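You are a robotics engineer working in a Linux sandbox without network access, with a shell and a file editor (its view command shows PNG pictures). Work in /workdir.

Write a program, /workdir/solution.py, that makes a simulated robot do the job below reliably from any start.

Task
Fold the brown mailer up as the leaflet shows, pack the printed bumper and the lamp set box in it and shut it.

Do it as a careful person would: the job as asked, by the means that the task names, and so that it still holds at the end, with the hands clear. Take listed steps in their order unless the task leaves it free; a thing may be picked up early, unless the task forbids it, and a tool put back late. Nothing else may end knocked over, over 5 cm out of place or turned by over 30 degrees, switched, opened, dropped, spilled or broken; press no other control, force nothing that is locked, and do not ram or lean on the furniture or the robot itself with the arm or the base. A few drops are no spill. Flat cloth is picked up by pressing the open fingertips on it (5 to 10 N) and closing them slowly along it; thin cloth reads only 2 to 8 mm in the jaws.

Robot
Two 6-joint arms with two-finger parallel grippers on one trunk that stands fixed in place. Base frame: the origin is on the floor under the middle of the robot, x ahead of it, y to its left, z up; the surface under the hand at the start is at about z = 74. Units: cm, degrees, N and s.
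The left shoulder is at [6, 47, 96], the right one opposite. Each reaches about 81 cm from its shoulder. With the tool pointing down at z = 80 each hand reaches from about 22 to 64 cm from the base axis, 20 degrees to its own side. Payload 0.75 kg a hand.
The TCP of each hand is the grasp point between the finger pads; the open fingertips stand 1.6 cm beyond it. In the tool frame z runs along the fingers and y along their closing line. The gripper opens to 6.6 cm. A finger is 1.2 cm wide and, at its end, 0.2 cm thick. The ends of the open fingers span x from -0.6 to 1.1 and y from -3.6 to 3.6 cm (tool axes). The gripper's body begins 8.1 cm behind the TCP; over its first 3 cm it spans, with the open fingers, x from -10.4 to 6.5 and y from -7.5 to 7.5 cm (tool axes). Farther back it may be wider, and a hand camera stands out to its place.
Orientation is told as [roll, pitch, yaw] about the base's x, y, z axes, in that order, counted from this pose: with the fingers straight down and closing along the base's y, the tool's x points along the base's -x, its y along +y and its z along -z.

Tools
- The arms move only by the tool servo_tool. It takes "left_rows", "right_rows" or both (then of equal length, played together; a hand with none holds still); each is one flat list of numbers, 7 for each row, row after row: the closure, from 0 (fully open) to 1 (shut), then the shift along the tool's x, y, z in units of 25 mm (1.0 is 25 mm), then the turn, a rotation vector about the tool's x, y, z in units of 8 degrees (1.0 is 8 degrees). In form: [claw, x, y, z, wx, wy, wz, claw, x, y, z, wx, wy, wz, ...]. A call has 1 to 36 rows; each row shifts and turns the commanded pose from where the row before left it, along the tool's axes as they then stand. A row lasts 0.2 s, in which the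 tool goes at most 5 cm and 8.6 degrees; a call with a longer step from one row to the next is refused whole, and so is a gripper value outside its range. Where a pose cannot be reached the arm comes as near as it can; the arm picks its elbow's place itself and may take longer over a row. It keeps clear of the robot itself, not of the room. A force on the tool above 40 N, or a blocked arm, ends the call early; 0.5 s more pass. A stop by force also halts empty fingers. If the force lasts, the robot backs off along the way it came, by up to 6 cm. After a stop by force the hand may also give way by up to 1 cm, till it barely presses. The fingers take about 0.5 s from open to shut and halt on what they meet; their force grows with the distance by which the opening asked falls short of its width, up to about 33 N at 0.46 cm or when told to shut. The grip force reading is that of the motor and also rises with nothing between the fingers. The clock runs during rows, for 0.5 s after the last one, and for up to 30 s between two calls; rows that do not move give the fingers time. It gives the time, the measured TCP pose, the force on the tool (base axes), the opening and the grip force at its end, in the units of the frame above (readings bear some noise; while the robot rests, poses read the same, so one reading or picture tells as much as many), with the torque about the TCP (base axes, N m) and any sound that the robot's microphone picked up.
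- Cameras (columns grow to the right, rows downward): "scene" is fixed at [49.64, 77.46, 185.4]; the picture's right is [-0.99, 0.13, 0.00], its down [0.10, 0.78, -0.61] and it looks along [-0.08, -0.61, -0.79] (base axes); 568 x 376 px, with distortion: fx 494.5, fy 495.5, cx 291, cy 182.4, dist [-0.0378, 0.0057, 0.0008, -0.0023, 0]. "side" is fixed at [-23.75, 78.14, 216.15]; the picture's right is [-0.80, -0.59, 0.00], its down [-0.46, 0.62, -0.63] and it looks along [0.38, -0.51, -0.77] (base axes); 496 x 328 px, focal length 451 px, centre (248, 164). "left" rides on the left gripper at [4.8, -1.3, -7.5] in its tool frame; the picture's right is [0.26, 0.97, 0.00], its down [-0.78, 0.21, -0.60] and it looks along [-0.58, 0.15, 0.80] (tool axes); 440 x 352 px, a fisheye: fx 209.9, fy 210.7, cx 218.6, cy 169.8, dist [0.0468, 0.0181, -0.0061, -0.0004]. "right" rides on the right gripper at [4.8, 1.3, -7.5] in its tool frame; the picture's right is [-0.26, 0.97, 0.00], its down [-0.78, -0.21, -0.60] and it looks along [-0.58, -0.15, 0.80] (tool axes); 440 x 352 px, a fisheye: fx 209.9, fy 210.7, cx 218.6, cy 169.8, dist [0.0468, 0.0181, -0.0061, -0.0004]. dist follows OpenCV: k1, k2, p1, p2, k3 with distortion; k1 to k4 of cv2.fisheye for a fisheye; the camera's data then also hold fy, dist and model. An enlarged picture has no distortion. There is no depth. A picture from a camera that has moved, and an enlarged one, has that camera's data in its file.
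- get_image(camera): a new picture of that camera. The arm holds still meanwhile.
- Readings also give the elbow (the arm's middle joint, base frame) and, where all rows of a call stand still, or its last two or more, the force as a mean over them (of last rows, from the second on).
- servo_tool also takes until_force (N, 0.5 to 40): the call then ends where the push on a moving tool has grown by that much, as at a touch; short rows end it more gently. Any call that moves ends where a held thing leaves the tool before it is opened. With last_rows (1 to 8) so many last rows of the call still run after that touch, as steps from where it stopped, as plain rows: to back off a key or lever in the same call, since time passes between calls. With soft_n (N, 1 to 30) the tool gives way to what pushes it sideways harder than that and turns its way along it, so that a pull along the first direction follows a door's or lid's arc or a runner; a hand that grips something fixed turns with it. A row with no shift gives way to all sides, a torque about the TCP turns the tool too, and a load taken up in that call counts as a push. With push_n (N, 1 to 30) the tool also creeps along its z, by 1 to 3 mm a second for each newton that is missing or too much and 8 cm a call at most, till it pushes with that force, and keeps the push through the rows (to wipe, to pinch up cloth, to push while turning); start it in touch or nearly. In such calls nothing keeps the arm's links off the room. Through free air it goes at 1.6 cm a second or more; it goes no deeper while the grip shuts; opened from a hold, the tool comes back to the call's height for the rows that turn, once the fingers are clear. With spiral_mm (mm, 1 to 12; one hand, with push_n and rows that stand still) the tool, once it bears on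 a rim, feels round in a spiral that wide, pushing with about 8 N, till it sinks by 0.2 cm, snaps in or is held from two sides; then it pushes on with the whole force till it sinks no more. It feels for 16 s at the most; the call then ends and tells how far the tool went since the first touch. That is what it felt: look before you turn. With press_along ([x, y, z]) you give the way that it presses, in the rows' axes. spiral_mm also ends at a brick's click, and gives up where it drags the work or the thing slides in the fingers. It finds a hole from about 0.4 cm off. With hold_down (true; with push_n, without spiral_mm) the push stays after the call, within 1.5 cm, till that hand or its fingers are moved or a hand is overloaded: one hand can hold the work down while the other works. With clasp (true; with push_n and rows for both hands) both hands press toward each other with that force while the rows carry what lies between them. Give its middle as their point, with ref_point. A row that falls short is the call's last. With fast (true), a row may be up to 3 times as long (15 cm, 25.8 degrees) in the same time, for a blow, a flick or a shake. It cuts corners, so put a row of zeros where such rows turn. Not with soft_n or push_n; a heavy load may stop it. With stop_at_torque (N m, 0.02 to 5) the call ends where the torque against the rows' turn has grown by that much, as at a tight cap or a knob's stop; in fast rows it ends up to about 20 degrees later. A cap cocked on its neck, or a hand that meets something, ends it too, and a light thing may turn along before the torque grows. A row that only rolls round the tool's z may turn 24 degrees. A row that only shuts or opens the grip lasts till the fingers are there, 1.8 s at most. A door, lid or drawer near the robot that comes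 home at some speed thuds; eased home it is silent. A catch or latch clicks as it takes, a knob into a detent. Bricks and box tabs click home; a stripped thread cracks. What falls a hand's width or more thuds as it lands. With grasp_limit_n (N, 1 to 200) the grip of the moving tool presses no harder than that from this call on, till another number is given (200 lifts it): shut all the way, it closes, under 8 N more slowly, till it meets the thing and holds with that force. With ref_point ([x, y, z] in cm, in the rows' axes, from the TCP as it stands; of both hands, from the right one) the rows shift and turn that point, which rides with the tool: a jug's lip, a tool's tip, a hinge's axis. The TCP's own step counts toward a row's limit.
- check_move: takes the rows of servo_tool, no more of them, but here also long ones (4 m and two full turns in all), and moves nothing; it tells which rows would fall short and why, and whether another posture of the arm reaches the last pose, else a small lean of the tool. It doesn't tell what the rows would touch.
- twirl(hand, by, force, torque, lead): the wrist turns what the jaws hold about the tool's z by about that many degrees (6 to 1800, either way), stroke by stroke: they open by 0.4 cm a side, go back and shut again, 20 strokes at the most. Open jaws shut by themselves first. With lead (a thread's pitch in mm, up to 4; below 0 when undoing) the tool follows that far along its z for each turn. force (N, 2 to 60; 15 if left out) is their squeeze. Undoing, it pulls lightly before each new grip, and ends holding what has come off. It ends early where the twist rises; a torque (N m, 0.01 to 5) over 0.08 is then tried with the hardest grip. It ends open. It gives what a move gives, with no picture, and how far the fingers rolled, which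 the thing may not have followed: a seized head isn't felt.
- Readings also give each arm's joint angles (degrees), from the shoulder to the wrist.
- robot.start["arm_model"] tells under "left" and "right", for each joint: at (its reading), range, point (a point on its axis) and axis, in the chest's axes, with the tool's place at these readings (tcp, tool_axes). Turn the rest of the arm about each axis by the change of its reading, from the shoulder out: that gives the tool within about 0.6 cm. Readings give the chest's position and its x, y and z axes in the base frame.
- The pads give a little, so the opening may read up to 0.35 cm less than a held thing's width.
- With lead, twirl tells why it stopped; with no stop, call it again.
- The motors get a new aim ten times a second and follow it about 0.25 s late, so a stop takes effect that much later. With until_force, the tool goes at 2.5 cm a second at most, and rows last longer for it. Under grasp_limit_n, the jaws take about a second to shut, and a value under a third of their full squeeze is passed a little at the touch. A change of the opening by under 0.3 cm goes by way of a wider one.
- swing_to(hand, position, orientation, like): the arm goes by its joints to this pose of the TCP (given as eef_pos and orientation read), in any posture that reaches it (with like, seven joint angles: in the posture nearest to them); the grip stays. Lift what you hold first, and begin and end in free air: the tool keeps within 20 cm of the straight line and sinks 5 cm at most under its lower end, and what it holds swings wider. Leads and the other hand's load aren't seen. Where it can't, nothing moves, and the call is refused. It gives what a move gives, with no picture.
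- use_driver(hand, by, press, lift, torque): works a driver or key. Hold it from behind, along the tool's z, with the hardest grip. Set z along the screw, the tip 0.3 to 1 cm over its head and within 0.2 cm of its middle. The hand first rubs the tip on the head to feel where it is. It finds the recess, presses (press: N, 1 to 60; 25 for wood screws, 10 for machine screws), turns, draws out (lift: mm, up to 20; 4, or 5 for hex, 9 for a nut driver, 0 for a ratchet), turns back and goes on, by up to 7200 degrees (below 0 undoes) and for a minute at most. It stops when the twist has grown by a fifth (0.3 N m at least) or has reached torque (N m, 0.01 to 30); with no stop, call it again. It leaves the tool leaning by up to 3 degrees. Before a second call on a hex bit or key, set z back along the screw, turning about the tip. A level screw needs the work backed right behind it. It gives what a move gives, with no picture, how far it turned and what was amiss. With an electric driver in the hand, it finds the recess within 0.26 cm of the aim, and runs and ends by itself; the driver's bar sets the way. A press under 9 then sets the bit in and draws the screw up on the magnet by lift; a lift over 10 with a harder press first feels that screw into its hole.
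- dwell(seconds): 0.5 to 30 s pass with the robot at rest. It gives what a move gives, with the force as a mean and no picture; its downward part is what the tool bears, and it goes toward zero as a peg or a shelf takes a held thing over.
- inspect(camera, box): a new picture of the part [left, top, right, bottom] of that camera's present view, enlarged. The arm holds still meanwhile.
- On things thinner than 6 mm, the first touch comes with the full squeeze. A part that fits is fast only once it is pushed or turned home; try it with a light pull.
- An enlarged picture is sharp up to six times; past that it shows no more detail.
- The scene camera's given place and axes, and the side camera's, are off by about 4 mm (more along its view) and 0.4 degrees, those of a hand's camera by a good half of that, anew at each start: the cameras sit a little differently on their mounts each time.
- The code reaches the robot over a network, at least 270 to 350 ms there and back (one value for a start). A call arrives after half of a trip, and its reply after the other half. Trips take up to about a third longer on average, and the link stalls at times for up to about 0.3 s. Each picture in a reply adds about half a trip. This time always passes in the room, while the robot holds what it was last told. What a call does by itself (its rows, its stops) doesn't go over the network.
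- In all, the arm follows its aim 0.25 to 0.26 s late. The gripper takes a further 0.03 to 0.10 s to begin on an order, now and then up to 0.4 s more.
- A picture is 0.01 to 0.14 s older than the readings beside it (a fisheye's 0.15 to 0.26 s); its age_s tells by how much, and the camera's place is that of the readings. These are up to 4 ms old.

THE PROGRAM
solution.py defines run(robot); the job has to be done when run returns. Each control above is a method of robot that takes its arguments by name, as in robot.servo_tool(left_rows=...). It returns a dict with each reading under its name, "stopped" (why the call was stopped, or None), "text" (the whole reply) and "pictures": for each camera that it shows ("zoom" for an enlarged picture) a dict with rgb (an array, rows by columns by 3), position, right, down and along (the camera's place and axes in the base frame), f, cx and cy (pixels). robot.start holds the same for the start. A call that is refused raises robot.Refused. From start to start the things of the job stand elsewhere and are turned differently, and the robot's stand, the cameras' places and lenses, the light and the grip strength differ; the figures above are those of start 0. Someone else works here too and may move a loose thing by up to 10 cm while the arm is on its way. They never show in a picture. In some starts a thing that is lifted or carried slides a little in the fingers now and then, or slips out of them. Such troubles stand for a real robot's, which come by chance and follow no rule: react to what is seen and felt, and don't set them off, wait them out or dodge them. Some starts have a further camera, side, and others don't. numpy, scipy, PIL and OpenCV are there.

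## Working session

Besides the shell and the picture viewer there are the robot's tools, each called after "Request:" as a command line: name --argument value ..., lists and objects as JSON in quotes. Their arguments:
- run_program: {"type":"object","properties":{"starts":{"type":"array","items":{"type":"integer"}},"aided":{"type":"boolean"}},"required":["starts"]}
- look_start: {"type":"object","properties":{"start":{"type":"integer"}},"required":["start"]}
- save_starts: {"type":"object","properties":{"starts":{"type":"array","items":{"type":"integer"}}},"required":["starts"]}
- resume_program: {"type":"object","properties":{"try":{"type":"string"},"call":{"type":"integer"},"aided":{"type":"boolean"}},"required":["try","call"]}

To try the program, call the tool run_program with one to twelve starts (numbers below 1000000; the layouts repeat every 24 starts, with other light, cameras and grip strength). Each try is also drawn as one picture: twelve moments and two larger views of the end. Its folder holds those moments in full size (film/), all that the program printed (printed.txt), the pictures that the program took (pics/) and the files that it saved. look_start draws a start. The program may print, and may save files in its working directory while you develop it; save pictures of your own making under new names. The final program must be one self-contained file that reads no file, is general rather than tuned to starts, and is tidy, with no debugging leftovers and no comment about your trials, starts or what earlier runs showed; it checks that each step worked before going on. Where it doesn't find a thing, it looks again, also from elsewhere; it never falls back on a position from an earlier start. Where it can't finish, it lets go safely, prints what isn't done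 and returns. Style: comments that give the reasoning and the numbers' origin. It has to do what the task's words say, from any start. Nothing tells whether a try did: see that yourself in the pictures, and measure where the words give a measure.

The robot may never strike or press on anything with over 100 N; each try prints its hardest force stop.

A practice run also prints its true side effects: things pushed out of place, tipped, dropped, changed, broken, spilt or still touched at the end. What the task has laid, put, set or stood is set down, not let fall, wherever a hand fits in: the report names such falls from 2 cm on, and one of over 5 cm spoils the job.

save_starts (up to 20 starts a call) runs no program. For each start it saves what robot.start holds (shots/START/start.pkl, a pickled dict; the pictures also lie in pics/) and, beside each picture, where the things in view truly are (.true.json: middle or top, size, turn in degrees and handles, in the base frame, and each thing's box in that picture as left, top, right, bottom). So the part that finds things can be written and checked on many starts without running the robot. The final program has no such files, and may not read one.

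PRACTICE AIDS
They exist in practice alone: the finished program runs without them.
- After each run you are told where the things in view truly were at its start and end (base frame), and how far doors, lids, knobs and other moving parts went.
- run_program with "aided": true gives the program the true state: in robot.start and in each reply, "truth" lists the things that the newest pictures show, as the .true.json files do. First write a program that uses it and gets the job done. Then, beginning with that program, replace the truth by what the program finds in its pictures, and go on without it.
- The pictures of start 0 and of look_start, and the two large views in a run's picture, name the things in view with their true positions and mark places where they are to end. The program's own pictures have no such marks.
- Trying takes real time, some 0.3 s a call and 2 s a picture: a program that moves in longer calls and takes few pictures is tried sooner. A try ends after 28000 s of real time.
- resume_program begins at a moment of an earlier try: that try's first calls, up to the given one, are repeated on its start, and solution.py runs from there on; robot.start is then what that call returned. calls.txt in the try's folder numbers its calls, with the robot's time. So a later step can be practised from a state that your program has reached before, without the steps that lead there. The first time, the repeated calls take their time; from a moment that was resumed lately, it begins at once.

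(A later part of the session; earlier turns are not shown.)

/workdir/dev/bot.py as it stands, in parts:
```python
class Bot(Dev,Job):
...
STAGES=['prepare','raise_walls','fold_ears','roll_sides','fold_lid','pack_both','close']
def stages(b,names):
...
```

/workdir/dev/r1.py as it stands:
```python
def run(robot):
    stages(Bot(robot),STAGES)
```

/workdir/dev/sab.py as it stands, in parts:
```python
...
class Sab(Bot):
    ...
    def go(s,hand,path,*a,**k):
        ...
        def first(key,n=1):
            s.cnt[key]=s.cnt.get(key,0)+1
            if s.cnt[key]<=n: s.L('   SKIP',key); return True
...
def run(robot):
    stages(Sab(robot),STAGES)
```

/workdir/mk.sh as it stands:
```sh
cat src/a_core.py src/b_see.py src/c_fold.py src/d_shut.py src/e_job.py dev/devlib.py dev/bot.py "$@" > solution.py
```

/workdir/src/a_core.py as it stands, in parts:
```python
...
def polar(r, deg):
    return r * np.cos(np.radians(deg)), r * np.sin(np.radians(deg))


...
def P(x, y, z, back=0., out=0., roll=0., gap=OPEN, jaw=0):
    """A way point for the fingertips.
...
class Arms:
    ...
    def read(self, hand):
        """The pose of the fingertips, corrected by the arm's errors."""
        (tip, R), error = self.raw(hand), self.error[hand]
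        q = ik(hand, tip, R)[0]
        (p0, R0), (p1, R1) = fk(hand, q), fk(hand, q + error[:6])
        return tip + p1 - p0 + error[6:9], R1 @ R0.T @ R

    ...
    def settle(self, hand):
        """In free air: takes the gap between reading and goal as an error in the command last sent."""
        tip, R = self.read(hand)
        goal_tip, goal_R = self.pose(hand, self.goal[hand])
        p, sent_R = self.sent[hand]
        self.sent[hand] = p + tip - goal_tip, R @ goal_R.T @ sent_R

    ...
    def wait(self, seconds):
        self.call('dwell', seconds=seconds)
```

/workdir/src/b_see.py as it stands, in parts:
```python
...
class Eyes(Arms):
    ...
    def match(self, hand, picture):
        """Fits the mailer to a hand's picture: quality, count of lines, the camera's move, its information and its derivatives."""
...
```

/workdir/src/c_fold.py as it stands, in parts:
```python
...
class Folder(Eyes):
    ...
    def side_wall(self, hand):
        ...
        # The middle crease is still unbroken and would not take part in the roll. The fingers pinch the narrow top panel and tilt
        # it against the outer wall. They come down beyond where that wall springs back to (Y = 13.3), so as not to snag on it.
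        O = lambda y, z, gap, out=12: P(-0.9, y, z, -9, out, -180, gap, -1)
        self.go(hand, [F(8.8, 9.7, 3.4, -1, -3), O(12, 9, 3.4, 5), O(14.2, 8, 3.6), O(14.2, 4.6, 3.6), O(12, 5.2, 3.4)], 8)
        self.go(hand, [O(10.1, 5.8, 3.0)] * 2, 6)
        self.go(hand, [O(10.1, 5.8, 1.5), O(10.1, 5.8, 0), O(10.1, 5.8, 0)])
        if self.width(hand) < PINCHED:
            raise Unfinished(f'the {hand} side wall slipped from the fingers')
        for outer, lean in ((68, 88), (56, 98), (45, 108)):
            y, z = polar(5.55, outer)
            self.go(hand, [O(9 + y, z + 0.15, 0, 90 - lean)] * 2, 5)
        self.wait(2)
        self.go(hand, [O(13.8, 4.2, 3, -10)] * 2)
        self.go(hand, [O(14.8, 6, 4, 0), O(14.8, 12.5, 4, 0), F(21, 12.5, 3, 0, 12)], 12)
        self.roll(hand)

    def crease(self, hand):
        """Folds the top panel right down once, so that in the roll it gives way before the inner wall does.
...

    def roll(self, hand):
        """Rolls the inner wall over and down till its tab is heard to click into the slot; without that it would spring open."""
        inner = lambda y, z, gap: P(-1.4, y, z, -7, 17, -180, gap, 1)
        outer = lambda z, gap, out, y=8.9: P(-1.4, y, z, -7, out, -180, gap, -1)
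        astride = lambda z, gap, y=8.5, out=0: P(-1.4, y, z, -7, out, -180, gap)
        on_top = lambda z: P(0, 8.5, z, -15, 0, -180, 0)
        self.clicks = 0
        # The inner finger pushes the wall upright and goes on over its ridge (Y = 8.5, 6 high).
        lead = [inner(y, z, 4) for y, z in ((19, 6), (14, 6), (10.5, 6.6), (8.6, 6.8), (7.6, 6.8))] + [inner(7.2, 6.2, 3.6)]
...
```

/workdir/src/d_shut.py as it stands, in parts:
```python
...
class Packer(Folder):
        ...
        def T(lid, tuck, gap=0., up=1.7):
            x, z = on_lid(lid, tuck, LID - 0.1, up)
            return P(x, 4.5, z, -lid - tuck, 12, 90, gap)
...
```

```bash
cd /workdir && diff old/071/c_fold.py src/c_fold.py; cat dev/sab.py mks.sh; cat src/e_job.py; cat dev/rolls2.py | head -40
```

```text
347,348c347
<         self.go(hand, [O(14.8, 6, 4, 0), O(14.8, 12.5, 4, 0), F(19, 12.5, 3.4, 1, 10)], 12)
<         self.settle(hand)
---
>         self.go(hand, [O(14.8, 6, 4, 0), O(14.8, 12.5, 4, 0), F(21, 12.5, 3, 0, 12)], 12)
350a350,367
>     def crease(self, hand):
>         """Folds the top panel right down once, so that in the roll it gives way before the inner wall does.
> 
>         The hand comes from the side. Its lower finger stands the outer wall up and slides down it, which guides the upper one
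>         onto the top panel, 0.8 within the wall, whatever the arm's errors.
>         """
>         V = lambda y, z, gap, out=62: P(0, y, z, 0, out, 0, gap, 1)
>         clear = lambda roll: P(-2.8, 21, 12.5, 0, 12, roll, 3)
>         self.go(hand, [clear(-180), clear(0), V(18, 3.6, 3, 45)], 20, 80)
>         self.settle(hand)
>         self.go(hand, [V(12.5, 3.7, 3, 50), V(11, 4.3, 3, 58), V(8.8, 4.9, 3)], 6)
>         # The panel lies flat with the lower finger at z = 4.6; sent 1.3 lower, the arm presses with about 12 N.
>         self.go(hand, [V(8.8, 4.9, 2.2), V(8.8, 4.3, 1.7), V(8.8, 3.3, 1.7)], 3)
>         self.wait(3)
>         self.go(hand, [V(8.8, 4.6, 1.7), V(9.2, 4.7, 3), V(11, 4.3, 3, 58), V(14, 4, 3, 50), V(18, 5, 3, 45)], 6)
>         self.go(hand, [clear(0), clear(-180)], 20, 80)
>         self.settle(hand)
> 
353c370
<         inner = lambda y, z, gap, out=14: P(-1.4, y, z, -7, out, -180, gap, 1)
---
>         inner = lambda y, z, gap: P(-1.4, y, z, -7, 17, -180, gap, 1)
359,360c376
<         self.go(hand, [inner(19, 6, 3.4), inner(14, 6.2, 3.4), inner(10.5, 6.8, 3.4), inner(8.6, 7.0, 3.2)], 10)
<         lead = [inner(7.6, 6.8, 2.8), inner(7.2, 6.0, 2.4, 18), outer(5.3, 1.5, 18, 8.6)]
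---
>         lead = [inner(y, z, 4) for y, z in ((19, 6), (14, 6), (10.5, 6.6), (8.6, 6.8), (7.6, 6.8))] + [inner(7.2, 6.2, 3.6)]
361a378,379
>             self.crease(hand)
>             self.go(hand, lead, 8)
363,365c381,383
<             # folds the top panel first; farther out it would lever the inner wall over the ears' edges.
<             wipe = lead + [outer(4.8, 1.5, 16, 8.6), outer(4.1, 1.9, 10, 8.6), outer(3.2, 2.3, 5, 8.7),
<                            outer(2.4, 2.7, 2), outer(1.8, 2.9, 0)]
---
>             # keeps the top panel down; farther out it would lever the inner wall over the ears' edges.
>             wipe = [outer(5.2, 1.6, 18, 8.7), outer(4.8, 1.5, 16, 8.7), outer(4.1, 1.9, 10, 8.7), outer(3.2, 2.3, 5, 8.7),
>                     outer(2.4, 2.7, 2), outer(1.8, 2.9, 0)]
385,386c403
<             self.go(hand, [outer(7, 6, 18, 15.5), outer(3.8, 6, 18, 14.5), outer(4.4, 5, 18, 11), outer(5.4, 3.6, 18, 8.9)], 6)
<             lead = [outer(5.7, 2.2, 18, 8.7), outer(5.7, 1.2, 18, 8.6), outer(5.2, 1.2, 18, 8.6)]
---
>             lead = [outer(8, 6, 18, 16), outer(3.8, 6, 18, 15), outer(4.3, 5, 18, 11), outer(5, 3.6, 18, 8.9)]
# sabotage to exercise the retries; mode by layout heading
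class Sab(Bot):
    def __init__(s,robot):
        super().__init__(robot); s.mode=MODES.get(round(wrap(s.true[1])),'') if not s.mock else 'tdsDTwW'; s.L('MODE',s.mode); s.cnt={}
    def go(s,hand,path,*a,**k):
        f=sys._getframe(1); name=f.f_code.co_name; line=f.f_lineno-f.f_code.co_firstlineno
        import linecache; src=SRC[f.f_lineno-1]
        def first(key,n=1):
            s.cnt[key]=s.cnt.get(key,0)+1
            if s.cnt[key]<=n: s.L('   SKIP',key); return True
        if 't' in s.mode and name=='side_wall' and hand=='right' and 'O(9 + y' in src and first('tilt',3): return True
        if 'T' in s.mode and name=='side_wall' and hand=='left' and 'O(9 + y' in src and first('tiltL',3): return True
        if 'd' in s.mode and name=='roll' and hand=='left' and ('outer(1.3, 0.75' in src and first('drag',3) or 'on_top(5.6)' in src and first('seat')): return True
        if 'D' in s.mode and name=='roll' and hand=='right' and ('outer(1.3, 0.75' in src and first('dragR',3) or 'on_top(5.6)' in src and first('seatR')): return True
        if 's' in s.mode and name=='shut' and '[cap(lid, tuck)]' in src and first('curl',6): return True
        if name=='roll' and 'for p in wipe' in src or name=='<genexpr>' and 'for p in wipe' in src:
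            if ('w' if hand=='right' else 'W') in s.mode:
                s.cnt['w'+hand]=n=s.cnt.get('w'+hand,0)+1
                if n<=6:
                    s.L('   SKIP wipe'); path=[[P(-1.4,8.9,z,-7,o,-180,g,-1) for z,g,o in((5.2,4.6,18),(4.2,4.6,16),(3.4,4.3,10),(2.8,3.8,5),(2.2,3.2,2),(1.8,2.9,0))][n-1]]*2
        return super().go(hand,path,*a,**k)
    def crease(s,h):
        if ('w' if h=='right' else 'W') in s.mode and not s.cnt.get('c'+h):
            s.cnt['c'+h]=1; s.L('   SKIP crease'); s.settle(h); return
        super().crease(h)
def run(robot):
    stages(Sab(robot),STAGES)
# mks.sh "{heading:mode}"
sh mk.sh dev/sab.py
python3 - "$1" <<'P'
import sys
s=open('solution.py').read()
open('solution.py','w').write(s+'\nMODES=%s\nSRC=%r\n'%(sys.argv[1],[l if any(k in l for k in('O(9 + y','outer(1.3','on_top(5.6','cap(lid, tuck)','for p in wipe')) else '' for l in s.split('\n')]))
P


# ------------------------------------------------------------------------------------------------------------- the job

class Job(Packer):
    def prepare(self):
        self.find_blank()
        # Both hands reach the mailer best from x = 36 to 40; it is not pushed farther than it lay, toward the leaflet.
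        self.place = float(np.clip(self.world([4, 0, 0])[0] - 5.5, 36, 40))
        # Twice, since the mailer may at first cover a parking place or sweep over it, and may push a thing as it slides.
        for _ in range(2):
            for item in (BUMPER, LAMP):
                if abs(wrap(self.heading)) < 45 and not any(self.on_card(PARKING[item] + [0, y, 0], 2) for y in (-5, 0, 5)):
                    self.clear_away(item)
            self.find_again()
            self.drag(self.place)
        self.survey()

    def raise_walls(self):
        self.wall(FRONT, self.place)
        self.drag(36)
        self.wall(BACK, 36)

    def fold_ears(self):
        # The front wall is held leaning a little outward, so that its ears' tips stay clear of the slots in the base.
        self.grab('right', 2.5, 35, 40.5, -1.5)
        self.ear('left', FRONT)
        self.ear('left', BACK)
        self.ungrab('right')
        self.inspect_side('left')
        self.grab('left', 2.5, 35, 40.5, -1.5)
        self.ear('right', FRONT)
        self.ear('right', BACK)

    def roll_sides(self):
        self.nudge('right')
        self.side_wall('right')
        self.ungrab('left')
        self.inspect_side('left')
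        # With one side rolled the tray's weight lies off centre; it is held near its middle so that it does not tip.
        self.grab('right', 1, 42, 40.5, 0)
        self.side_wall('left')
        self.tray = True

    def fold_lid(self):
        # The wings come first, while the lid's own crease is still stiff and holds it upright.
        self.wing('left')
        self.over('left', -90, OPEN)
        self.ungrab('right')
        self.inspect_tray(*SIDE)
        self.grab('left', 2, 8, 37, 3)
        self.wing('right')
        self.tuck('right')
        self.over('right', -90, OPEN)
        self.ungrab('left')

    def pack_both(self):
        self.pack(LAMP)
        self.pack(BUMPER)

    def close(self):
        for early in (0, 6, 8, 5):
            self.square_tray()
            self.hold_rim('right')
            self.shut('left', early)
            caught = self.is_shut('left')
            if not caught:
                self.reopen('left')
            self.relax('right')
            self.go('right', [P(0, 12, 9, 0, 45, 90)])
            self.over('right', -90, OPEN)
            if caught:
                break
        else:
            raise Unfinished('the tuck flap does not go in')
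        level = self.press_home('left')
        # A lid that is not held would creep open within seconds.
        self.wait(6)
        if not (self.is_shut('left') and level):
            raise Unfinished('the lid does not stay shut')

    def let_go(self):
        for hand in SIDE:
            self.restart(hand)
            if self.width(hand) < 1.2:
                self.step(hand, [(0, 0, 3)] * 3)
            self.withdraw(hand)


def run(robot):
    job = Job(robot)
    steps = [('lay the mailer ready', job.prepare),
             ('fold the front and back walls up', job.raise_walls),
             ('fold the ears in', job.fold_ears),
             ('raise and roll the side walls', job.roll_sides),
             ('fold the wings and the tuck flap', job.fold_lid),
             ('pack the lamp set box and the bumper', job.pack_both),
             ('shut the lid', job.close)]
    for i, (_, step) in enumerate(steps):
        try:
            step()
        except (Unfinished, robot.Refused) as trouble:
            print(f'Stopped: {trouble}. Not done: ' + '; '.join(name for name, _ in steps[i:]) + '.')
            job.let_go()
            return
    print('The mailer is folded, packed and shut.')
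import re,sys,glob
for f in sorted(sum((glob.glob(f'runs/{r}_start*/log.txt') for r in sys.argv[1:]),[])):
    A={}; cur=None; dy=None
    for l in open(f):
        for k,v in re.findall(r' (F|B|[LR](?:o|t|i|fe|be))(-?\d+)(?= |$)',l.split('|box')[-1].split('!!')[0] if '|box' in l else l if 'STATE' in l else ''): A[k]=int(v)
        if 'edge dy' in l: dy=l.split()[-1]
        m=re.match(r'(\d+) (roll):(\d+) \|(\w) (\S+) e(\S+) F(\S+) w(\S+) \|box (\S+)',l)
        if m:
            H=m[4].upper(); y=abs(float(m[5].split(',')[1])); z=m[5].split(',')[2]
            if cur is None or cur[0]!=H: cur=[H,0,0]; print(); print(f"{f[5:-8].replace('_start',':'):7} {H} dy{dy:>5} by{float(m[9].split(',')[1])*(1 if H=='L' else -1):+.1f}",end=' ')
            w=float(m[8])
            cur[1]+=1
            if cur[1]<=5: print(f"({y},{z}){A.get(H+'o',0)}/{A.get(H+'t',0)}/{A.get(H+'i',0)}",end=' ')
            if w<1.0 and not cur[2]: cur[2]=1; print('clampY',y,end=' ')
```

```bash
cd /workdir && mkdir -p old/072 && cp src/*.py old/072/ && python3 - <<'E'
s=open('src/c_fold.py').read()
a=s.index('    def crease(self, hand):'); b=s.index('    def roll(self, hand):')
s=s[:a]+s[b:]
s=s.replace('''        for outer, lean in ((68, 88), (56, 98), (45, 108)):
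            y, z = polar(5.55, outer)
            self.go(hand, [O(9 + y, z + 0.15, 0, 90 - lean)] * 2, 5)
        self.wait(2)
        self.go(hand, [O(13.8, 4.2, 3, -10)] * 2)
        self.go(hand, [O(14.8, 6, 4, 0), O(14.8, 12.5, 4, 0), F(21, 12.5, 3, 0, 12)], 12)
''','''        T = lambda outer, lean: O(9 + polar(5.55, outer)[0], polar(5.55, outer)[1] + 0.15, 0, 90 - lean)
        for outer, lean in ((68, 88), (56, 98), (45, 108), (33, 110), (22, 112), (12, 114)):
            self.go(hand, [T(outer, lean)] * 2, 5)
        self.wait(3)
        self.go(hand, [T(22, 112), T(33, 110), T(45, 108), T(45, 108)], 5)
        self.go(hand, [O(13.8, 4.2, 3, -10)] * 2)
        self.go(hand, [O(14.8, 6, 4, -5), O(14.8, 12.5, 4, 0), F(19, 12.5, 4, 1, 10)], 12)
        self.settle(hand)
''')
s=s.replace("inner = lambda y, z, gap: P(-1.4, y, z, -7, 17, -180, gap, 1)","inner = lambda y, z, gap, out=17: P(-1.4, y, z, -7, out, -180, gap, 1)")
s=s.replace("""        lead = [inner(y, z, 4) for y, z in ((19, 6), (14, 6), (10.5, 6.6), (8.6, 6.8), (7.6, 6.8))] + [inner(7.2, 6.2, 3.6)]
""","""        lead = [inner(19, 6, 4, 12), inner(14, 6, 4, 14), inner(10.5, 6.6, 4), inner(8.6, 6.8, 4), inner(7.6, 6.8, 4), inner(7.2, 6.2, 3.6)]
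""")
s=s.replace("            self.crease(hand)\n","")
open('src/c_fold.py','w').write(s)
s=open('dev/sab.py').read()
a=s.index('    def crease('); b=s.index('def run(')
s=s[:a]+s[b:]
s=s.replace("'O(9 + y' in src and first('tilt',3)","'T(outer, lean)' in src and first('tilt',6)").replace("'O(9 + y' in src and first('tiltL',3)","'T(outer, lean)' in src and first('tiltL',6)")
open('dev/sab.py','w').write(s)
s=open('mks.sh').read().replace("'O(9 + y'","'T(outer, lean)'"); open('mks.sh','w').write(s)
open('dev/r4.py','w').write("def run(robot):\n    stages(Bot(robot),STAGES[:4])\n")
E
sh mk.sh dev/r1.py && python3 dev/mock.py 6 | tail -30; grep -n "side_wall\|roll:" log.txt | grep '!!' | cut -c1-200
```

```text
219 roll:15   HH 2.0 cam/rail@0/2grep: log.txt: No such file or directory
```

```bash
cd /workdir && cat dev/mock.py
```

```text
# kinematic stand-in: python3 dev/mock.py [start]  (runs solution.py, perfect arms, box fixed)
import sys,os,pickle,json,glob,numpy as np
from scipy.spatial.transform import Rotation as Rot
n=sys.argv[1] if len(sys.argv)>1 else '6'
st=pickle.load(open(f'/workdir/shots/{n}/start.pkl','rb')); D=np.diag([-1.,1,-1])
class M:
    Refused=RuntimeError
    def __init__(s):
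        s.start=st; s.r={k:v for k,v in st.items() if k!='pictures'}; s.r['truth']=[{'name':'brown mailer','centre':[float(os.environ.get('CX',36)),0,74.1],'yaw':-90,'tilt':0}]; st['truth']=s.r['truth']; s.r['truth'][0]['centre'][1]=float(os.environ.get('CY',0)); s.r['text']='click'; s.r['stopped']=None; s.t=0
    def servo_tool(s,**k):
        for h in('left','right'):
            if h+'_rows' not in k: continue
            p=np.array(s.r[h+'_eef_pos'],float); R=Rot.from_euler('xyz',s.r[h+'_orientation'],degrees=True).as_matrix()@D
            rows=np.array(k[h+'_rows']).reshape(-1,7); assert len(rows)<=36
            for w in rows:
                assert np.linalg.norm(w[1:4])<=2.0 and np.linalg.norm(w[4:])<=1.075,w
                p=p+R@w[1:4]*2.5; R=R@Rot.from_rotvec(np.radians(w[4:]*8)).as_matrix()
            s.r[h+'_eef_pos']=p; s.r[h+'_orientation']=Rot.from_matrix(R@D).as_euler('xyz',degrees=True); s.r[h+'_width']=6.6*(1-w[0])
        return dict(s.r)
    def dwell(s,**k): return dict(s.r)
    def swing_to(s,hand,position,orientation,**k): s.r[hand+'_eef_pos']=position; s.r[hand+'_orientation']=orientation; return dict(s.r)
    def get_image(s,camera): return dict(s.r,pictures=st['pictures'])
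    def inspect(s,camera,box): return dict(s.r,pictures={'zoom':st['pictures']['scene']})
src=open('/workdir/solution.py').read(); os.makedirs('/tmp/mock',exist_ok=True); os.chdir('/tmp/mock')
for f in glob.glob('*'): os.remove(f)
g={}; exec(compile(src,'solution.py','exec'),g); m=M()
for kv in os.environ.get('ANG','').split():
    k,v=kv.split('='); m.r['truth'].append({'name':{b:a for a,b in g['SHORT'].items()}[k],'now':float(v)})
for h in('left','right'):
    if os.environ.get('UP'): m.r[h+'_eef_pos']=st[h+'_eef_pos']=[35,22 if h=='left' else -18,90]
g['run'](m)
for l in open('log.txt'):
    if '!!' in l: print(l.split('|')[0],l.split('!!')[1],end='')
```

```bash
cd /workdir && sh mk.sh dev/r4.py && python3 dev/mock.py 6
```

```text
219 roll:15   HH 2.0 cam/rail@0/2
```

Request:
run_program --starts '[0,11,40,19,9,15]' --aided true

```text
start 0: the program ran to its end; ended at 729 s after 367 calls; force stops 1, the hardest at 40 N; side effects: mailer front is still touched; mailer right inner is still touched; picture: runs/073_start0/film.png
truly, at the start (base frame, cm): brown mailer middle [40.6, -0.1, 74.1], turned -122.0 degrees; printed bumper middle [41.0, 29.3, 74.8], turned 50.0 degrees; brown mailer inside top [40.9, -0.3, 74.3], turned -122.0 degrees; lamp set box middle [45.5, -32.8, 74.9], turned -176.0 degrees; brown mailer right back ear middle [41.6, -13.4, 74.1], turned to 0.0 degrees (shut 90.0, open 0.0); brown mailer right wall top middle [32.7, -12.8, 74.1], turned to -0.0 degrees (shut 90.0, open 0.0); brown mailer right inner wall middle [31.0, -15.5, 74.1], turned to -0.0 degrees (shut 90.0, open 0.0); brown mailer right outer wall middle [34.4, -10.0, 74.1], turned to -0.0 degrees (shut 90.0, open 0.0); brown mailer right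 lid wing middle [49.0, -16.8, 74.1], turned to 0.0 degrees (shut 90.0, open 0.0); brown mailer right front ear middle [28.2, -5.0, 74.1], turned to -0.0 degrees (shut 90.0, open 0.0); brown mailer back wall middle [47.4, -4.3, 74.1], turned to -0.0 degrees (shut 90.0, open 0.0); brown mailer lid middle [54.1, -8.5, 74.1], turned to -0.0 degrees (shut 90.0, open 0.0); brown mailer left front ear middle [39.5, 13.2, 74.1], turned to -0.0 degrees (shut 90.0, open 0.0); brown mailer front wall middle [33.8, 4.2, 74.1], turned to 0.0 degrees (shut 90.0, open 0.0); brown mailer tuck flap middle [60.5, -12.4, 74.1], turned to -0.0 degrees (shut 90.0, open 0.0); brown mailer left outer wall middle [46.8, 9.9, 74.1], turned to -0.0 degrees (shut 90.0, open 0.0)
truly, at the end (base frame, cm): brown mailer middle [41.6, 0.9, 74.2], turned -93.0 degrees; printed bumper middle [53.1, 23.8, 74.9], turned -91.0 degrees; brown mailer inside top [42.0, 0.9, 74.4], turned -93.0 degrees; lamp set box middle [45.5, -32.8, 74.9], turned -176.0 degrees; brown mailer front wall middle [36.3, 1.2, 77.1], turned to 86.5 degrees (shut 90.0, open 0.0); brown mailer right front ear middle [38.0, -7.4, 77.0], turned to 89.4 degrees (shut 90.0, open 0.0); brown mailer right inner wall middle [41.1, -7.2, 77.1], turned to 83.6 degrees (shut 90.0, open 0.0); brown mailer right wall top middle [41.1, -7.6, 79.9], turned to 95.7 degrees (shut 90.0, open 0.0); brown mailer right outer wall middle [41.1, -7.9, 77.1], turned to 89.5 degrees (shut 90.0, open 0.0); brown mailer left wall top middle [42.1, 9.4, 80.1], turned to 82.8 degrees (shut 90.0, open 0.0); brown mailer right back ear middle [44.2, -7.8, 77.1], turned to 89.4 degrees (shut 90.0, open 0.0); brown mailer left lid wing middle [47.9, 10.3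, 85.1], turned to 0.5 degrees (shut 90.0, open 0.0); brown mailer back wall middle [46.9, 0.6, 77.1], turned to 86.4 degrees (shut 90.0, open 0.0); brown mailer left front ear middle [39.1, 9.6, 77.1], turned to 90.0 degrees (shut 90.0, open 0.0); brown mailer left outer wall middle [42.1, 9.7, 77.2], turned to 89.6 degrees (shut 90.0, open 0.0); brown mailer left inner wall middle [42.1, 9.0, 77.3], turned to 96.5 degrees (shut 90.0, open 0.0)
truly, parts that move: brown mailer right back ear turns from 90 (shut) to 0 (open) degrees: 0 at the start, -23.4 to 172 on the way, 89.4 at the end; brown mailer right wall top turns from 90 (shut) to 0 (open) degrees: -0 at the start, -0.6 to 102.2 on the way, 95.7 at the end; brown mailer right inner wall turns from 90 (shut) to 0 (open) degrees: -0 at the start, -0.4 to 110.4 on the way, 83.6 at the end; brown mailer right outer wall turns from 90 (shut) to 0 (open) degrees: -0 at the start, -12.6 to 90.9 on the way, 89.5 at the end; brown mailer right lid wing turns from 90 (shut) to 0 (open) degrees: 0 at the start, 0 to 2.5 on the way, 1.3 at the end; brown mailer right front ear turns from 90 (shut) to 0 (open) degrees: -0 at the start, -6.8 to 172 on the way, 89.4 at the end; brown mailer back wall turns from 90 (shut) to 0 (open) degrees: -0 at the start, -0.1 to 146.3 on the way, 86.4 at the end; brown mailer lid turns from 90 (shut) to 0 (open) degrees: -0 at the start, -0.1 to 1.5 on the way, 0.9 at the end

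start 11: the program ran to its end; ended at 662 s after 330 calls; force stops 1, the hardest at 40 N; side effects: mailer front is still touched; picture: runs/073_start11/film.png
truly, at the start (base frame, cm): brown mailer middle [32.3, 1.4, 74.1], turned -124.0 degrees; printed bumper middle [27.7, 26.2, 74.8], turned 129.0 degrees; brown mailer inside top [32.6, 1.2, 74.3], turned -124.0 degrees; lamp set box middle [44.2, -27.2, 74.9], turned -113.0 degrees; brown mailer left wall top middle [40.6, 13.9, 74.1], turned to -0.0 degrees (shut 90.0, open 0.0); brown mailer left outer wall middle [38.8, 11.2, 74.1], turned to -0.0 degrees (shut 90.0, open 0.0); brown mailer left inner wall middle [42.4, 16.5, 74.1], turned to -0.0 degrees (shut 90.0, open 0.0); brown mailer left front ear middle [31.7, 14.7, 74.1], turned to -0.0 degrees (shut 90.0, open 0.0); brown mailer left back ear middle [44.8, 6.0, 74.1], turned to 0.0 degrees (shut 90.0, open 0.0); brown mailer front wall middle [25.6, 5.9, 74.1], turned to 0.0 degrees (shut 90.0, open 0.0); brown mailer back wall middle [39.0, -3.1, 74.1], turned to -0.0 degrees (shut 90.0, open 0.0); brown mailer left lid wing middle [51.0, 0.7, 74.1], turned to 0.0 degrees (shut 90.0, open 0.0); brown mailer right back ear middle [32.9, -11.9, 74.1], turned to 0.0 degrees (shut 90.0, open 0.0); brown mailer lid middle [45.5, -7.4, 74.1], turned to -0.0 degrees (shut 90.0, open 0.0); brown mailer right lid wing middle [40.1, -15.6, 74.1], turned to 0.0 degrees (shut 90.0, open 0.0); brown mailer right outer wall middle [25.8, -8.4, 74.1], turned to -0.0 degrees (shut 90.0, open 0.0)
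truly, at the end (base frame, cm): brown mailer middle [41.7, 1.2, 74.2], turned -92.0 degrees; printed bumper middle [52.5, 23.2, 74.9], turned 90.0 degrees; brown mailer inside top [42.1, 1.2, 74.3], turned -92.0 degrees; lamp set box middle [53.4, -22.8, 74.9], turned -90.0 degrees; brown mailer front wall middle [36.4, 1.4, 77.0], turned to 88.3 degrees (shut 90.0, open 0.0); brown mailer right front ear middle [38.4, -7.2, 77.0], turned to 89.4 degrees (shut 90.0, open 0.0); brown mailer right inner wall middle [41.4, -6.9, 77.2], turned to 95.7 degrees (shut 90.0, open 0.0); brown mailer right wall top middle [41.4, -7.3, 80.0], turned to 83.6 degrees (shut 90.0, open 0.0); brown mailer right outer wall middle [41.4, -7.6, 77.1], turned to 89.5 degrees (shut 90.0, open 0.0); brown mailer left wall top middle [41.9, 9.8, 80.0], turned to 80.9 degrees (shut 90.0, open 0.0); brown mailer left lid wing middle [47.0, 10.9, 85.0], turned to 0.9 degrees (shut 90.0, open 0.0); brown mailer right back ear middle [44.3, -7.4, 76.9], turned to 89.4 degrees (shut 90.0, open 0.0); brown mailer back wall middle [46.8, 1.1, 77.1], turned to 90.3 degrees (shut 90.0, open 0.0); brown mailer left outer wall middle [41.9, 10.1, 77.1], turned to 89.6 degrees (shut 90.0, open 0.0); brown mailer left front ear middle [38.9, 9.8, 77.0], turned to 89.4 degrees (shut 90.0, open 0.0); brown mailer left inner wall middle [41.9, 9.4, 77.2], turned to 98.3 degrees (shut 90.0, open 0.0)
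truly, parts that move: brown mailer left wall top turns from 90 (shut) to 0 (open) degrees: -0 at the start, -1.7 to 98.5 on the way, 80.9 at the end; brown mailer left outer wall turns from 90 (shut) to 0 (open) degrees: -0 at the start, -0 to 90.7 on the way, 89.6 at the end; brown mailer left inner wall turns from 90 (shut) to 0 (open) degrees: -0 at the start, -0 to 110.7 on the way, 98.3 at the end; brown mailer left front ear turns from 90 (shut) to 0 (open) degrees: -0 at the start, -37.4 to 172 on the way, 89.4 at the end; brown mailer left back ear turns from 90 (shut) to 0 (open) degrees: 0 at the start, -74.8 to 172 on the way, 90 at the end; brown mailer front wall turns from 90 (shut) to 0 (open) degrees: 0 at the start, 0 to 140.1 on the way, 88.3 at the end; brown mailer back wall turns from 90 (shut) to 0 (open) degrees: -0 at the start, -0.1 to 148.1 on the way, 90.3 at the end; brown mailer left lid wing turns from 90 (shut) to 0 (open) degrees: 0 at the start, 0 to 1.2 on the way, 0.9 at the end

start 40: the program ran to its end; ended at 613 s after 308 calls; force stops 0; side effects: mailer front is still touched; picture: runs/073_start40/film.png
truly, at the start (base frame, cm): brown mailer middle [35.7, -4.7, 74.1], turned -77.0 degrees; printed bumper middle [40.4, 25.1, 74.8], turned 143.0 degrees; brown mailer inside top [36.1, -4.6, 74.3], turned -77.0 degrees; lamp set box middle [45.6, -32.2, 74.9], turned -17.0 degrees; brown mailer left outer wall middle [33.0, 6.8, 74.1], turned to -0.0 degrees (shut 90.0, open 0.0); brown mailer left wall top middle [32.3, 9.9, 74.1], turned to -0.0 degrees (shut 90.0, open 0.0); brown mailer left inner wall middle [31.6, 13.0, 74.1], turned to -0.0 degrees (shut 90.0, open 0.0); brown mailer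 left back ear middle [41.0, 7.6, 74.1], turned to 0.0 degrees (shut 90.0, open 0.0); brown mailer left front ear middle [25.6, 4.0, 74.1], turned to -0.0 degrees (shut 90.0, open 0.0); brown mailer back wall middle [43.6, -2.8, 74.1], turned to -0.0 degrees (shut 90.0, open 0.0); brown mailer left lid wing middle [49.0, 8.5, 74.1], turned to 0.0 degrees (shut 90.0, open 0.0); brown mailer right front ear middle [30.4, -16.9, 74.1], turned to -0.0 degrees (shut 90.0, open 0.0); brown mailer front wall middle [27.9, -6.5, 74.1], turned to 0.0 degrees (shut 90.0, open 0.0); brown mailer right outer wall middle [38.4, -16.1, 74.1], turned to -0.0 degrees (shut 90.0, open 0.0); brown mailer right wall top middle [39.1, -19.3, 74.1], turned to -0.0 degrees (shut 90.0, open 0.0); brown mailer right inner wall middle [39.8, -22.3, 74.1], turned to -0.0 degrees (shut 90.0, open 0.0)
truly, at the end (base frame, cm): brown mailer middle [41.6, 0.8, 74.2], turned -93.0 degrees; printed bumper middle [53.6, 23.5, 74.9], turned 89.0 degrees; brown mailer inside top [42.0, 0.8, 74.3], turned -93.0 degrees; lamp set box middle [45.6, -32.2, 74.9], turned -17.0 degrees; brown mailer front wall middle [36.4, 1.1, 77.0], turned to 88.3 degrees (shut 90.0, open 0.0); brown mailer right front ear middle [38.2, -7.5, 77.0], turned to 89.4 degrees (shut 90.0, open 0.0); brown mailer right inner wall middle [41.2, -7.3, 77.2], turned to 97.3 degrees (shut 90.0, open 0.0); brown mailer right wall top middle [41.2, -7.7, 80.0], turned to 81.9 degrees (shut 90.0, open 0.0); brown mailer right outer wall middle [41.1, -8.0, 77.1], turned to 89.6 degrees (shut 90.0, open 0.0); brown mailer left wall top middle [42.0, 9.3, 80.0], turned to 82.8 degrees (shut 90.0, open 0.0); brown mailer left lid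 wing middle [47.2, 10.3, 85.0], turned to 1.1 degrees (shut 90.0, open 0.0); brown mailer right back ear middle [44.1, -7.8, 76.9], turned to 89.5 degrees (shut 90.0, open 0.0); brown mailer left front ear middle [39.1, 9.5, 77.0], turned to 89.7 degrees (shut 90.0, open 0.0); brown mailer left outer wall middle [42.1, 9.7, 77.1], turned to 89.6 degrees (shut 90.0, open 0.0); brown mailer back wall middle [46.7, 0.5, 77.1], turned to 90.0 degrees (shut 90.0, open 0.0); brown mailer left inner wall middle [42.0, 8.9, 77.2], turned to 96.4 degrees (shut 90.0, open 0.0)
truly, parts that move: brown mailer left outer wall turns from 90 (shut) to 0 (open) degrees: -0 at the start, -0 to 91.2 on the way, 89.6 at the end; brown mailer left wall top turns from 90 (shut) to 0 (open) degrees: -0 at the start, -1.2 to 98.9 on the way, 82.8 at the end; brown mailer left inner wall turns from 90 (shut) to 0 (open) degrees: -0 at the start, -0.1 to 99 on the way, 96.4 at the end; brown mailer left back ear turns from 90 (shut) to 0 (open) degrees: 0 at the start, -77.7 to 172 on the way, 89.9 at the end; brown mailer left front ear turns from 90 (shut) to 0 (open) degrees: -0 at the start, -38 to 172 on the way, 89.7 at the end; brown mailer back wall turns from 90 (shut) to 0 (open) degrees: -0 at the start, -0 to 148.1 on the way, 90 at the end; brown mailer left lid wing turns from 90 (shut) to 0 (open) degrees: 0 at the start, 0 to 1.4 on the way, 1.1 at the end; brown mailer right front ear turns from 90 (shut) to 0 (open) degrees: -0 at the start, -7.1 to 172 on the way, 89.4 at the end

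start 19: the program ran to its end; ended at 642 s after 329 calls; force stops 0; side effects: none; picture: runs/073_start19/film.png
truly, at the start (base frame, cm): brown mailer middle [46.2, 12.6, 74.1], turned -176.0 degrees; printed bumper middle [43.4, 37.0, 74.8], turned 115.0 degrees; brown mailer inside top [46.2, 12.2, 74.3], turned -176.0 degrees; lamp set box middle [57.8, -23.7, 74.9], turned -38.0 degrees; brown mailer right lid wing middle [37.5, -4.1, 74.1], turned to 0.0 degrees (shut 90.0, open 0.0); brown mailer right back ear middle [36.0, 3.9, 74.1], turned to 0.0 degrees (shut 90.0, open 0.0); brown mailer tuck flap middle [47.8, -10.8, 74.1], turned to -0.0 degrees (shut 90.0, open 0.0); brown mailer lid middle [47.3, -3.3, 74.1], turned to -0.0 degrees (shut 90.0, open 0.0); brown mailer back wall middle [46.7, 4.5, 74.1], turned to -0.0 degrees (shut 90.0, open 0.0); brown mailer right outer wall middle [34.4, 11.7, 74.1], turned to -0.0 degrees (shut 90.0, open 0.0); brown mailer right wall top middle [31.2, 11.5, 74.1], turned to -0.0 degrees (shut 90.0, open 0.0); brown mailer right inner wall middle [28.1, 11.3, 74.1], turned to -0.0 degrees (shut 90.0, open 0.0); brown mailer left lid wing middle [57.1, -2.7, 74.1], turned to 0.0 degrees (shut 90.0, open 0.0); brown mailer right front ear middle [34.9, 19.7, 74.1], turned to -0.0 degrees (shut 90.0, open 0.0); brown mailer left back ear middle [57.4, 5.4, 74.1], turned to 0.0 degrees (shut 90.0, open 0.0); brown mailer front wall middle [45.6, 20.6, 74.1], turned to 0.0 degrees (shut 90.0, open 0.0)
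truly, at the end (base frame, cm): brown mailer middle [42.3, -0.9, 74.1], turned -90.0 degrees; printed bumper middle [43.4, 37.0, 74.8], turned 115.0 degrees; brown mailer inside top [42.7, -0.9, 74.3], turned -90.0 degrees; lamp set box middle [57.8, -23.7, 74.9], turned -38.0 degrees; brown mailer front wall middle [36.9, -0.9, 77.0], turned to 83.3 degrees (shut 90.0, open 0.0); brown mailer left front ear middle [39.1, 7.9, 77.1], turned to 80.6 degrees (shut 90.0, open 0.0); brown mailer right inner wall middle [42.3, -11.5, 80.9], turned to 76.1 degrees (shut 90.0, open 0.0); brown mailer right wall top middle [42.3, -13.6, 78.9], turned to 18.0 degrees (shut 90.0, open 0.0); brown mailer right lid wing middle [48.2, -10.7, 84.9], turned to 1.2 degrees (shut 90.0, open 0.0); brown mailer left back ear middle [45.5, 7.2, 77.1], turned to 99.8 degrees (shut 90.0, open 0.0); brown mailer right outer wall middle [42.3, -11.6, 76.4], turned to 49.8 degrees (shut 90.0, open 0.0); brown mailer lid middle [48.3, -0.9, 84.9], turned to 0.7 degrees (shut 90.0, open 0.0); brown mailer left outer wall middle [42.4, 10.8, 74.2], turned to 0.5 degrees (shut 90.0, open 0.0); brown mailer left lid wing middle [48.3, 8.9, 84.9], turned to 0.9 degrees (shut 90.0, open 0.0); brown mailer right front ear middle [39.1, -9.3, 77.2], turned to 92.5 degrees (shut 90.0, open 0.0); brown mailer back wall middle [47.7, -0.9, 77.1], turned to 85.5 degrees (shut 90.0, open 0.0)
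truly, parts that move: brown mailer right lid wing turns from 90 (shut) to 0 (open) degrees: 0 at the start, 0 to 2.8 on the way, 1.2 at the end; brown mailer right back ear turns from 90 (shut) to 0 (open) degrees: 0 at the start, -28.9 to 172 on the way, 91.5 at the end; brown mailer tuck flap turns from 90 (shut) to 0 (open) degrees: -0 at the start, -0 to 0.3 on the way, 0.2 at the end; brown mailer lid turns from 90 (shut) to 0 (open) degrees: -0 at the start, -0.2 to 1.7 on the way, 0.7 at the end; brown mailer back wall turns from 90 (shut) to 0 (open) degrees: -0 at the start, -0.1 to 148.5 on the way, 85.5 at the end; brown mailer right outer wall turns from 90 (shut) to 0 (open) degrees: -0 at the start, -15.8 to 91.2 on the way, 49.8 at the end; brown mailer right wall top turns from 90 (shut) to 0 (open) degrees: -0 at the start, -25.2 to 104.1 on the way, 18 at the end; brown mailer right inner wall turns from 90 (shut) to 0 (open) degrees: -0 at the start, -0 to 137.4 on the way, 76.1 at the end

start 9: the program ran to its end; ended at 641 s after 331 calls; force stops 0; side effects: none; picture: runs/073_start9/film.png
truly, at the start (base frame, cm): brown mailer middle [37.9, -11.2, 74.1], turned -86.0 degrees; printed bumper middle [49.3, 27.1, 74.8], turned 28.0 degrees; brown mailer inside top [38.3, -11.2, 74.3], turned -86.0 degrees; lamp set box middle [38.9, -43.6, 74.9], turned 179.0 degrees; brown mailer right inner wall middle [39.1, -29.3, 74.1], turned to -0.0 degrees (shut 90.0, open 0.0); brown mailer right wall top middle [38.9, -26.1, 74.1], turned to -0.0 degrees (shut 90.0, open 0.0); brown mailer right outer wall middle [38.7, -22.9, 74.1], turned to -0.0 degrees (shut 90.0, open 0.0); brown mailer right back ear middle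 [46.5, -21.4, 74.1], turned to 0.0 degrees (shut 90.0, open 0.0); brown mailer left front ear middle [29.3, -1.0, 74.1], turned to -0.0 degrees (shut 90.0, open 0.0); brown mailer right lid wing middle [54.5, -19.9, 74.1], turned to 0.0 degrees (shut 90.0, open 0.0); brown mailer right front ear middle [30.7, -22.4, 74.1], turned to -0.0 degrees (shut 90.0, open 0.0); brown mailer left wall top middle [36.9, 3.8, 74.1], turned to -0.0 degrees (shut 90.0, open 0.0); brown mailer left outer wall middle [37.1, 0.5, 74.1], turned to -0.0 degrees (shut 90.0, open 0.0); brown mailer left inner wall middle [36.7, 6.9, 74.1], turned to -0.0 degrees (shut 90.0, open 0.0); brown mailer front wall middle [29.9, -11.7, 74.1], turned to 0.0 degrees (shut 90.0, open 0.0); brown mailer back wall middle [46.0, -10.6, 74.1], turned to -0.0 degrees (shut 90.0, open 0.0)
truly, at the end (base frame, cm): brown mailer middle [41.5, -0.5, 74.1], turned -89.0 degrees; printed bumper middle [52.7, 22.3, 74.9], turned -90.0 degrees; brown mailer inside top [41.9, -0.5, 74.3], turned -89.0 degrees; lamp set box middle [38.9, -43.6, 74.9], turned 179.0 degrees; brown mailer front wall middle [35.9, -0.6, 77.0], turned to 81.3 degrees (shut 90.0, open 0.0); brown mailer left front ear middle [38.1, 8.3, 77.2], turned to 80.5 degrees (shut 90.0, open 0.0); brown mailer right inner wall middle [41.6, -11.1, 81.1], turned to 69.4 degrees (shut 90.0, open 0.0); brown mailer right wall top middle [41.6, -13.1, 79.0], turned to 19.4 degrees (shut 90.0, open 0.0); brown mailer right lid wing middle [47.7, -10.3, 84.9], turned to 1.2 degrees (shut 90.0, open 0.0); brown mailer left back ear middle [44.6, 7.6, 77.1], turned to 99.7 degrees (shut 90.0, open 0.0); brown mailer lid middle [47.7, -0.4, 84.9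], turned to 0.6 degrees (shut 90.0, open 0.0); brown mailer right outer wall middle [41.6, -11.2, 76.4], turned to 50.6 degrees (shut 90.0, open 0.0); brown mailer back wall middle [47.0, -0.5, 77.1], turned to 84.4 degrees (shut 90.0, open 0.0); brown mailer left outer wall middle [41.4, 11.2, 74.2], turned to 0.5 degrees (shut 90.0, open 0.0); brown mailer left lid wing middle [47.5, 9.4, 84.9], turned to 1.0 degrees (shut 90.0, open 0.0); brown mailer right front ear middle [38.3, -8.9, 77.2], turned to 92.5 degrees (shut 90.0, open 0.0)
truly, parts that move: brown mailer right inner wall turns from 90 (shut) to 0 (open) degrees: -0 at the start, -0 to 128.8 on the way, 69.4 at the end; brown mailer right wall top turns from 90 (shut) to 0 (open) degrees: -0 at the start, -11.1 to 101.5 on the way, 19.4 at the end; brown mailer right outer wall turns from 90 (shut) to 0 (open) degrees: -0 at the start, -16.2 to 91.2 on the way, 50.6 at the end; brown mailer right back ear turns from 90 (shut) to 0 (open) degrees: 0 at the start, -27.8 to 172 on the way, 91.7 at the end; brown mailer left front ear turns from 90 (shut) to 0 (open) degrees: -0 at the start, -38.4 to 172 on the way, 80.5 at the end; brown mailer right lid wing turns from 90 (shut) to 0 (open) degrees: 0 at the start, 0 to 2.2 on the way, 1.2 at the end; brown mailer right front ear turns from 90 (shut) to 0 (open) degrees: -0 at the start, -7 to 172 on the way, 92.5 at the end; brown mailer left wall top turns from 90 (shut) to 0 (open) degrees: -0 at the start, -0.3 to 0.9 on the way, 0.5 at the end

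start 15: the program ran to its end; ended at 678 s after 333 calls; force stops 0; side effects: mailer front is still touched; picture: runs/073_start15/film.png
truly, at the start (base frame, cm): brown mailer middle [43.9, 8.3, 74.1], turned 124.0 degrees; printed bumper middle [50.9, 31.4, 74.8], turned 151.0 degrees; brown mailer inside top [43.6, 8.0, 74.3], turned 124.0 degrees; lamp set box middle [43.5, -33.7, 74.9], turned 157.0 degrees; brown mailer left lid wing middle [36.2, -8.8, 74.1], turned to 0.0 degrees (shut 90.0, open 0.0); brown mailer right front ear middle [44.5, 21.6, 74.1], turned to -0.0 degrees (shut 90.0, open 0.0); brown mailer right inner wall middle [33.8, 23.3, 74.1], turned to -0.0 degrees (shut 90.0, open 0.0); brown mailer right wall top middle [35.6, 20.7, 74.1], turned to -0.0 degrees (shut 90.0, open 0.0); brown mailer lid middle [30.7, -0.6, 74.1], turned to -0.0 degrees (shut 90.0, open 0.0); brown mailer right outer wall middle [37.4, 18.0, 74.1], turned to -0.0 degrees (shut 90.0, open 0.0); brown mailer left back ear middle [43.4, -5.1, 74.1], turned to 0.0 degrees (shut 90.0, open 0.0); brown mailer tuck flap middle [24.5, -4.8, 74.1], turned to -0.0 degrees (shut 90.0, open 0.0); beadlock ring middle [40.5, 42.5, 74.3], turned -90.0 degrees; front rim half middle [50.0, 42.5, 75.3], turned -75.0 degrees; brown mailer back wall middle [37.3, 3.8, 74.1], turned to -0.0 degrees (shut 90.0, open 0.0); centre cap middle [32.5, 44.5, 74.5], turned -90.0 degrees
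truly, at the end (base frame, cm): brown mailer middle [42.0, 0.9, 74.1], turned -92.0 degrees; printed bumper middle [50.9, 31.4, 74.8], turned 151.0 degrees; brown mailer inside top [42.4, 0.9, 74.3], turned -92.0 degrees; lamp set box middle [43.5, -33.7, 74.9], turned 157.0 degrees; brown mailer front wall middle [36.7, 1.1, 77.0], turned to 88.2 degrees (shut 90.0, open 0.0); brown mailer right front ear middle [38.6, -7.5, 77.0], turned to 89.4 degrees (shut 90.0, open 0.0); brown mailer right inner wall middle [41.6, -7.2, 77.2], turned to 93.9 degrees (shut 90.0, open 0.0); brown mailer right wall top middle [41.6, -7.6, 80.0], turned to 85.4 degrees (shut 90.0, open 0.0); brown mailer right outer wall middle [41.6, -7.9, 77.1], turned to 89.5 degrees (shut 90.0, open 0.0); brown mailer left wall top middle [42.3, 9.4, 80.0], turned to 81.7 degrees (shut 90.0, open 0.0); brown mailer left lid wing middle [47.6, 10.5, 85.0], turned to 1.1 degrees (shut 90.0, open 0.0); brown mailer right back ear middle [44.5, -7.7, 76.9], turned to 89.4 degrees (shut 90.0, open 0.0); brown mailer back wall middle [47.1, 0.7, 77.1], turned to 89.3 degrees (shut 90.0, open 0.0); brown mailer left front ear middle [39.3, 9.5, 77.0], turned to 89.5 degrees (shut 90.0, open 0.0); brown mailer left outer wall middle [42.3, 9.7, 77.1], turned to 89.6 degrees (shut 90.0, open 0.0); brown mailer left inner wall middle [42.3, 9.0, 77.2], turned to 97.5 degrees (shut 90.0, open 0.0)
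truly, parts that move: brown mailer left lid wing turns from 90 (shut) to 0 (open) degrees: 0 at the start, 0 to 1.5 on the way, 1.1 at the end; brown mailer right front ear turns from 90 (shut) to 0 (open) degrees: -0 at the start, -6.7 to 172 on the way, 89.4 at the end; brown mailer right inner wall turns from 90 (shut) to 0 (open) degrees: -0 at the start, -0 to 109.3 on the way, 93.9 at the end; brown mailer right wall top turns from 90 (shut) to 0 (open) degrees: -0 at the start, -0.7 to 97.8 on the way, 85.4 at the end; brown mailer lid turns from 90 (shut) to 0 (open) degrees: -0 at the start, -0.3 to 0.9 on the way, 0.3 at the end; brown mailer right outer wall turns from 90 (shut) to 0 (open) degrees: -0 at the start, -15.6 to 90.8 on the way, 89.5 at the end; brown mailer left back ear turns from 90 (shut) to 0 (open) degrees: 0 at the start, -74.7 to 172 on the way, 90 at the end; brown mailer tuck flap turns from 90 (shut) to 0 (open) degrees: -0 at the start, -0 to 0.3 on the way, 0.3 at the end
```

```bash
cd /workdir; cat > dev/rolls4.py <<'E'
import re,sys,glob
for f in sorted(sum((glob.glob(f'runs/{r}_start*/log.txt') for r in sys.argv[1:]),[])):
    A={}; cur=None; out=[]; last=None
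    for l in open(f):
        for k,v in re.findall(r' (F|B|[LR](?:o|t|i|fe|be))(-?\d+)(?= |$)',l.split('|box')[-1].split('!!')[0] if '|box' in l else l if 'STATE' in l else ''): A[k]=int(v)
        m=re.match(r'(\d+) (roll|side_wall):(\d+) \|(\w) (\S+) e(\S+)',l)
        if 'click' in l and cur is not None: cur.append('CLICK')
        if 'SKIP' in l and cur is not None and cur[-1]!='skip': cur.append('skip')
        if 'STOP' in l and cur is not None and 'left the tool' not in l: cur.append('STOP')
        if 'STATE' in l and cur and len(cur)>1: out.append(' '.join(cur)); cur=None
        if m:
            H=m[4].upper()
            if cur is None: cur=[f"{f[5:-8].replace('_start',':')} {H} F{A.get('F')} B{A.get('B')}"]; last=None
            t=f"{A.get(H+'o',0)}/{A.get(H+'t',0)}/{A.get(H+'i',0)}"
            if m[2]=='roll' and last!='roll': cur.append('|')
            last=m[2]
            if (m[2]=='roll' or int(m[3])>=33 and A.get(H+'t',0)>25) and (not cur[-1].endswith(t)): cur.append(t)
    if cur: out.append(' '.join(cur))
    for o in out: print(o[:330])
E
python3 dev/rolls4.py 073
```

```text
073:0 R F86 B87 59/40/5 46/65/4 32/80/4 19/93/4 11/102/4 36/71/4 36/58/15 | 69/78/30 91/82/33 91/95/44 91/98/54 89/98/56 89/98/60 89/98/63 89/82/85 89/76/96 89/71/104 89/70/110 90/78/102 90/78/100 90/80/100 CLICK 90/80/100 90/82/98
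073:0 L F89 B86 57/38/7 48/56/7 35/69/9 23/82/9 14/89/16 40/63/7 37/51/18 | 81/75/31 91/78/34 91/82/34 91/97/49 91/97/53 89/97/56 89/97/62 89/89/75 89/81/87 89/81/99 CLICK 89/81/99 90/81/99 90/81/97 90/83/97
073:11 R F86 B88 53/38/10 42/59/10 32/70/10 22/79/15 14/87/18 38/65/9 38/49/18 | 80/71/34 90/67/43 90/91/41 88/89/55 88/97/51 88/97/56 88/97/59 88/97/64 88/93/70 88/79/90 88/72/102 90/72/109 CLICK 90/80/100 90/82/97
073:11 L F90 B86 60/37/7 47/61/5 34/75/5 21/89/5 11/98/8 39/66/6 35/56/17 | 72/77/33 91/80/36 91/86/36 91/96/43 91/98/51 91/98/53 91/98/56 91/95/63 89/93/69 89/87/78 89/76/94 89/69/111 CLICK 90/81/100 90/81/98
073:15 R F87 B88 55/37/10 45/54/14 33/66/17 23/74/22 13/78/30 40/63/10 36/44/22 | 84/71/38 91/71/45 88/86/47 90/96/53 90/98/53 89/98/55 89/98/58 89/98/62 89/91/73 89/72/103 89/72/106 89/72/109 CLICK 90/80/101 90/84/95
073:15 L F89 B86 58/35/8 46/57/9 36/69/9 23/81/13 13/89/17 41/64/6 37/51/19 | 79/75/36 90/86/66 90/82/60 90/87/57 90/92/60 90/92/63 90/92/68 90/90/74 90/76/96 90/70/109 CLICK 90/80/101 90/80/98 90/82/98
073:19 R F88 B88 58/40/7 46/65/4 34/80/4 20/94/4 10/104/4 36/71/4 33/60/16 | 70/79/33 90/-17/130 90/-19/132 90/-25/137 91/-11/126 65/14/85 57/16/89 56/22/98 50/8/76 88/13/92 89/22/115 89/26/125 89/32/120 88/34/116 88/36/118 90/39/122 90/39/126 90/45/126 90/50/124 90/57/124 90/60/119 90/54/122 90/58/122 90/60/119 90/58/119 90/53/
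073:40 R F86 B88 57/38/8 45/59/8 33/72/10 22/83/12 10/91/18 40/65/6 34/52/22 | 75/72/40 91/58/70 91/75/72 88/75/69 90/78/74 90/80/74 88/78/76 88/81/80 88/81/84 88/76/95 90/71/104 90/71/110 CLICK 90/80/101 90/81/98
073:40 L F89 B86 58/37/8 47/58/8 33/73/8 21/85/11 11/92/15 37/68/7 35/53/17 | 78/78/33 91/68/47 91/72/43 91/97/48 91/99/52 89/99/56 89/88/72 89/86/80 89/79/90 CLICK 89/80/99 89/82/97
073:9 R F87 B88 60/40/6 47/65/3 32/82/3 20/92/3 11/101/3 38/69/3 34/58/16 | 71/79/33 91/0/117 91/7/112 91/-11/129 91/4/118 60/24/77 55/27/81 55/32/88 49/19/70 88/22/86 88/33/109 89/37/114 89/46/104 89/46/107 89/48/109 89/48/113 89/48/117 89/51/121 89/53/122 89/59/120 89/61/120 89/58/120 89/54/120 89/59/120 89/61/120 89/59/120 89
```

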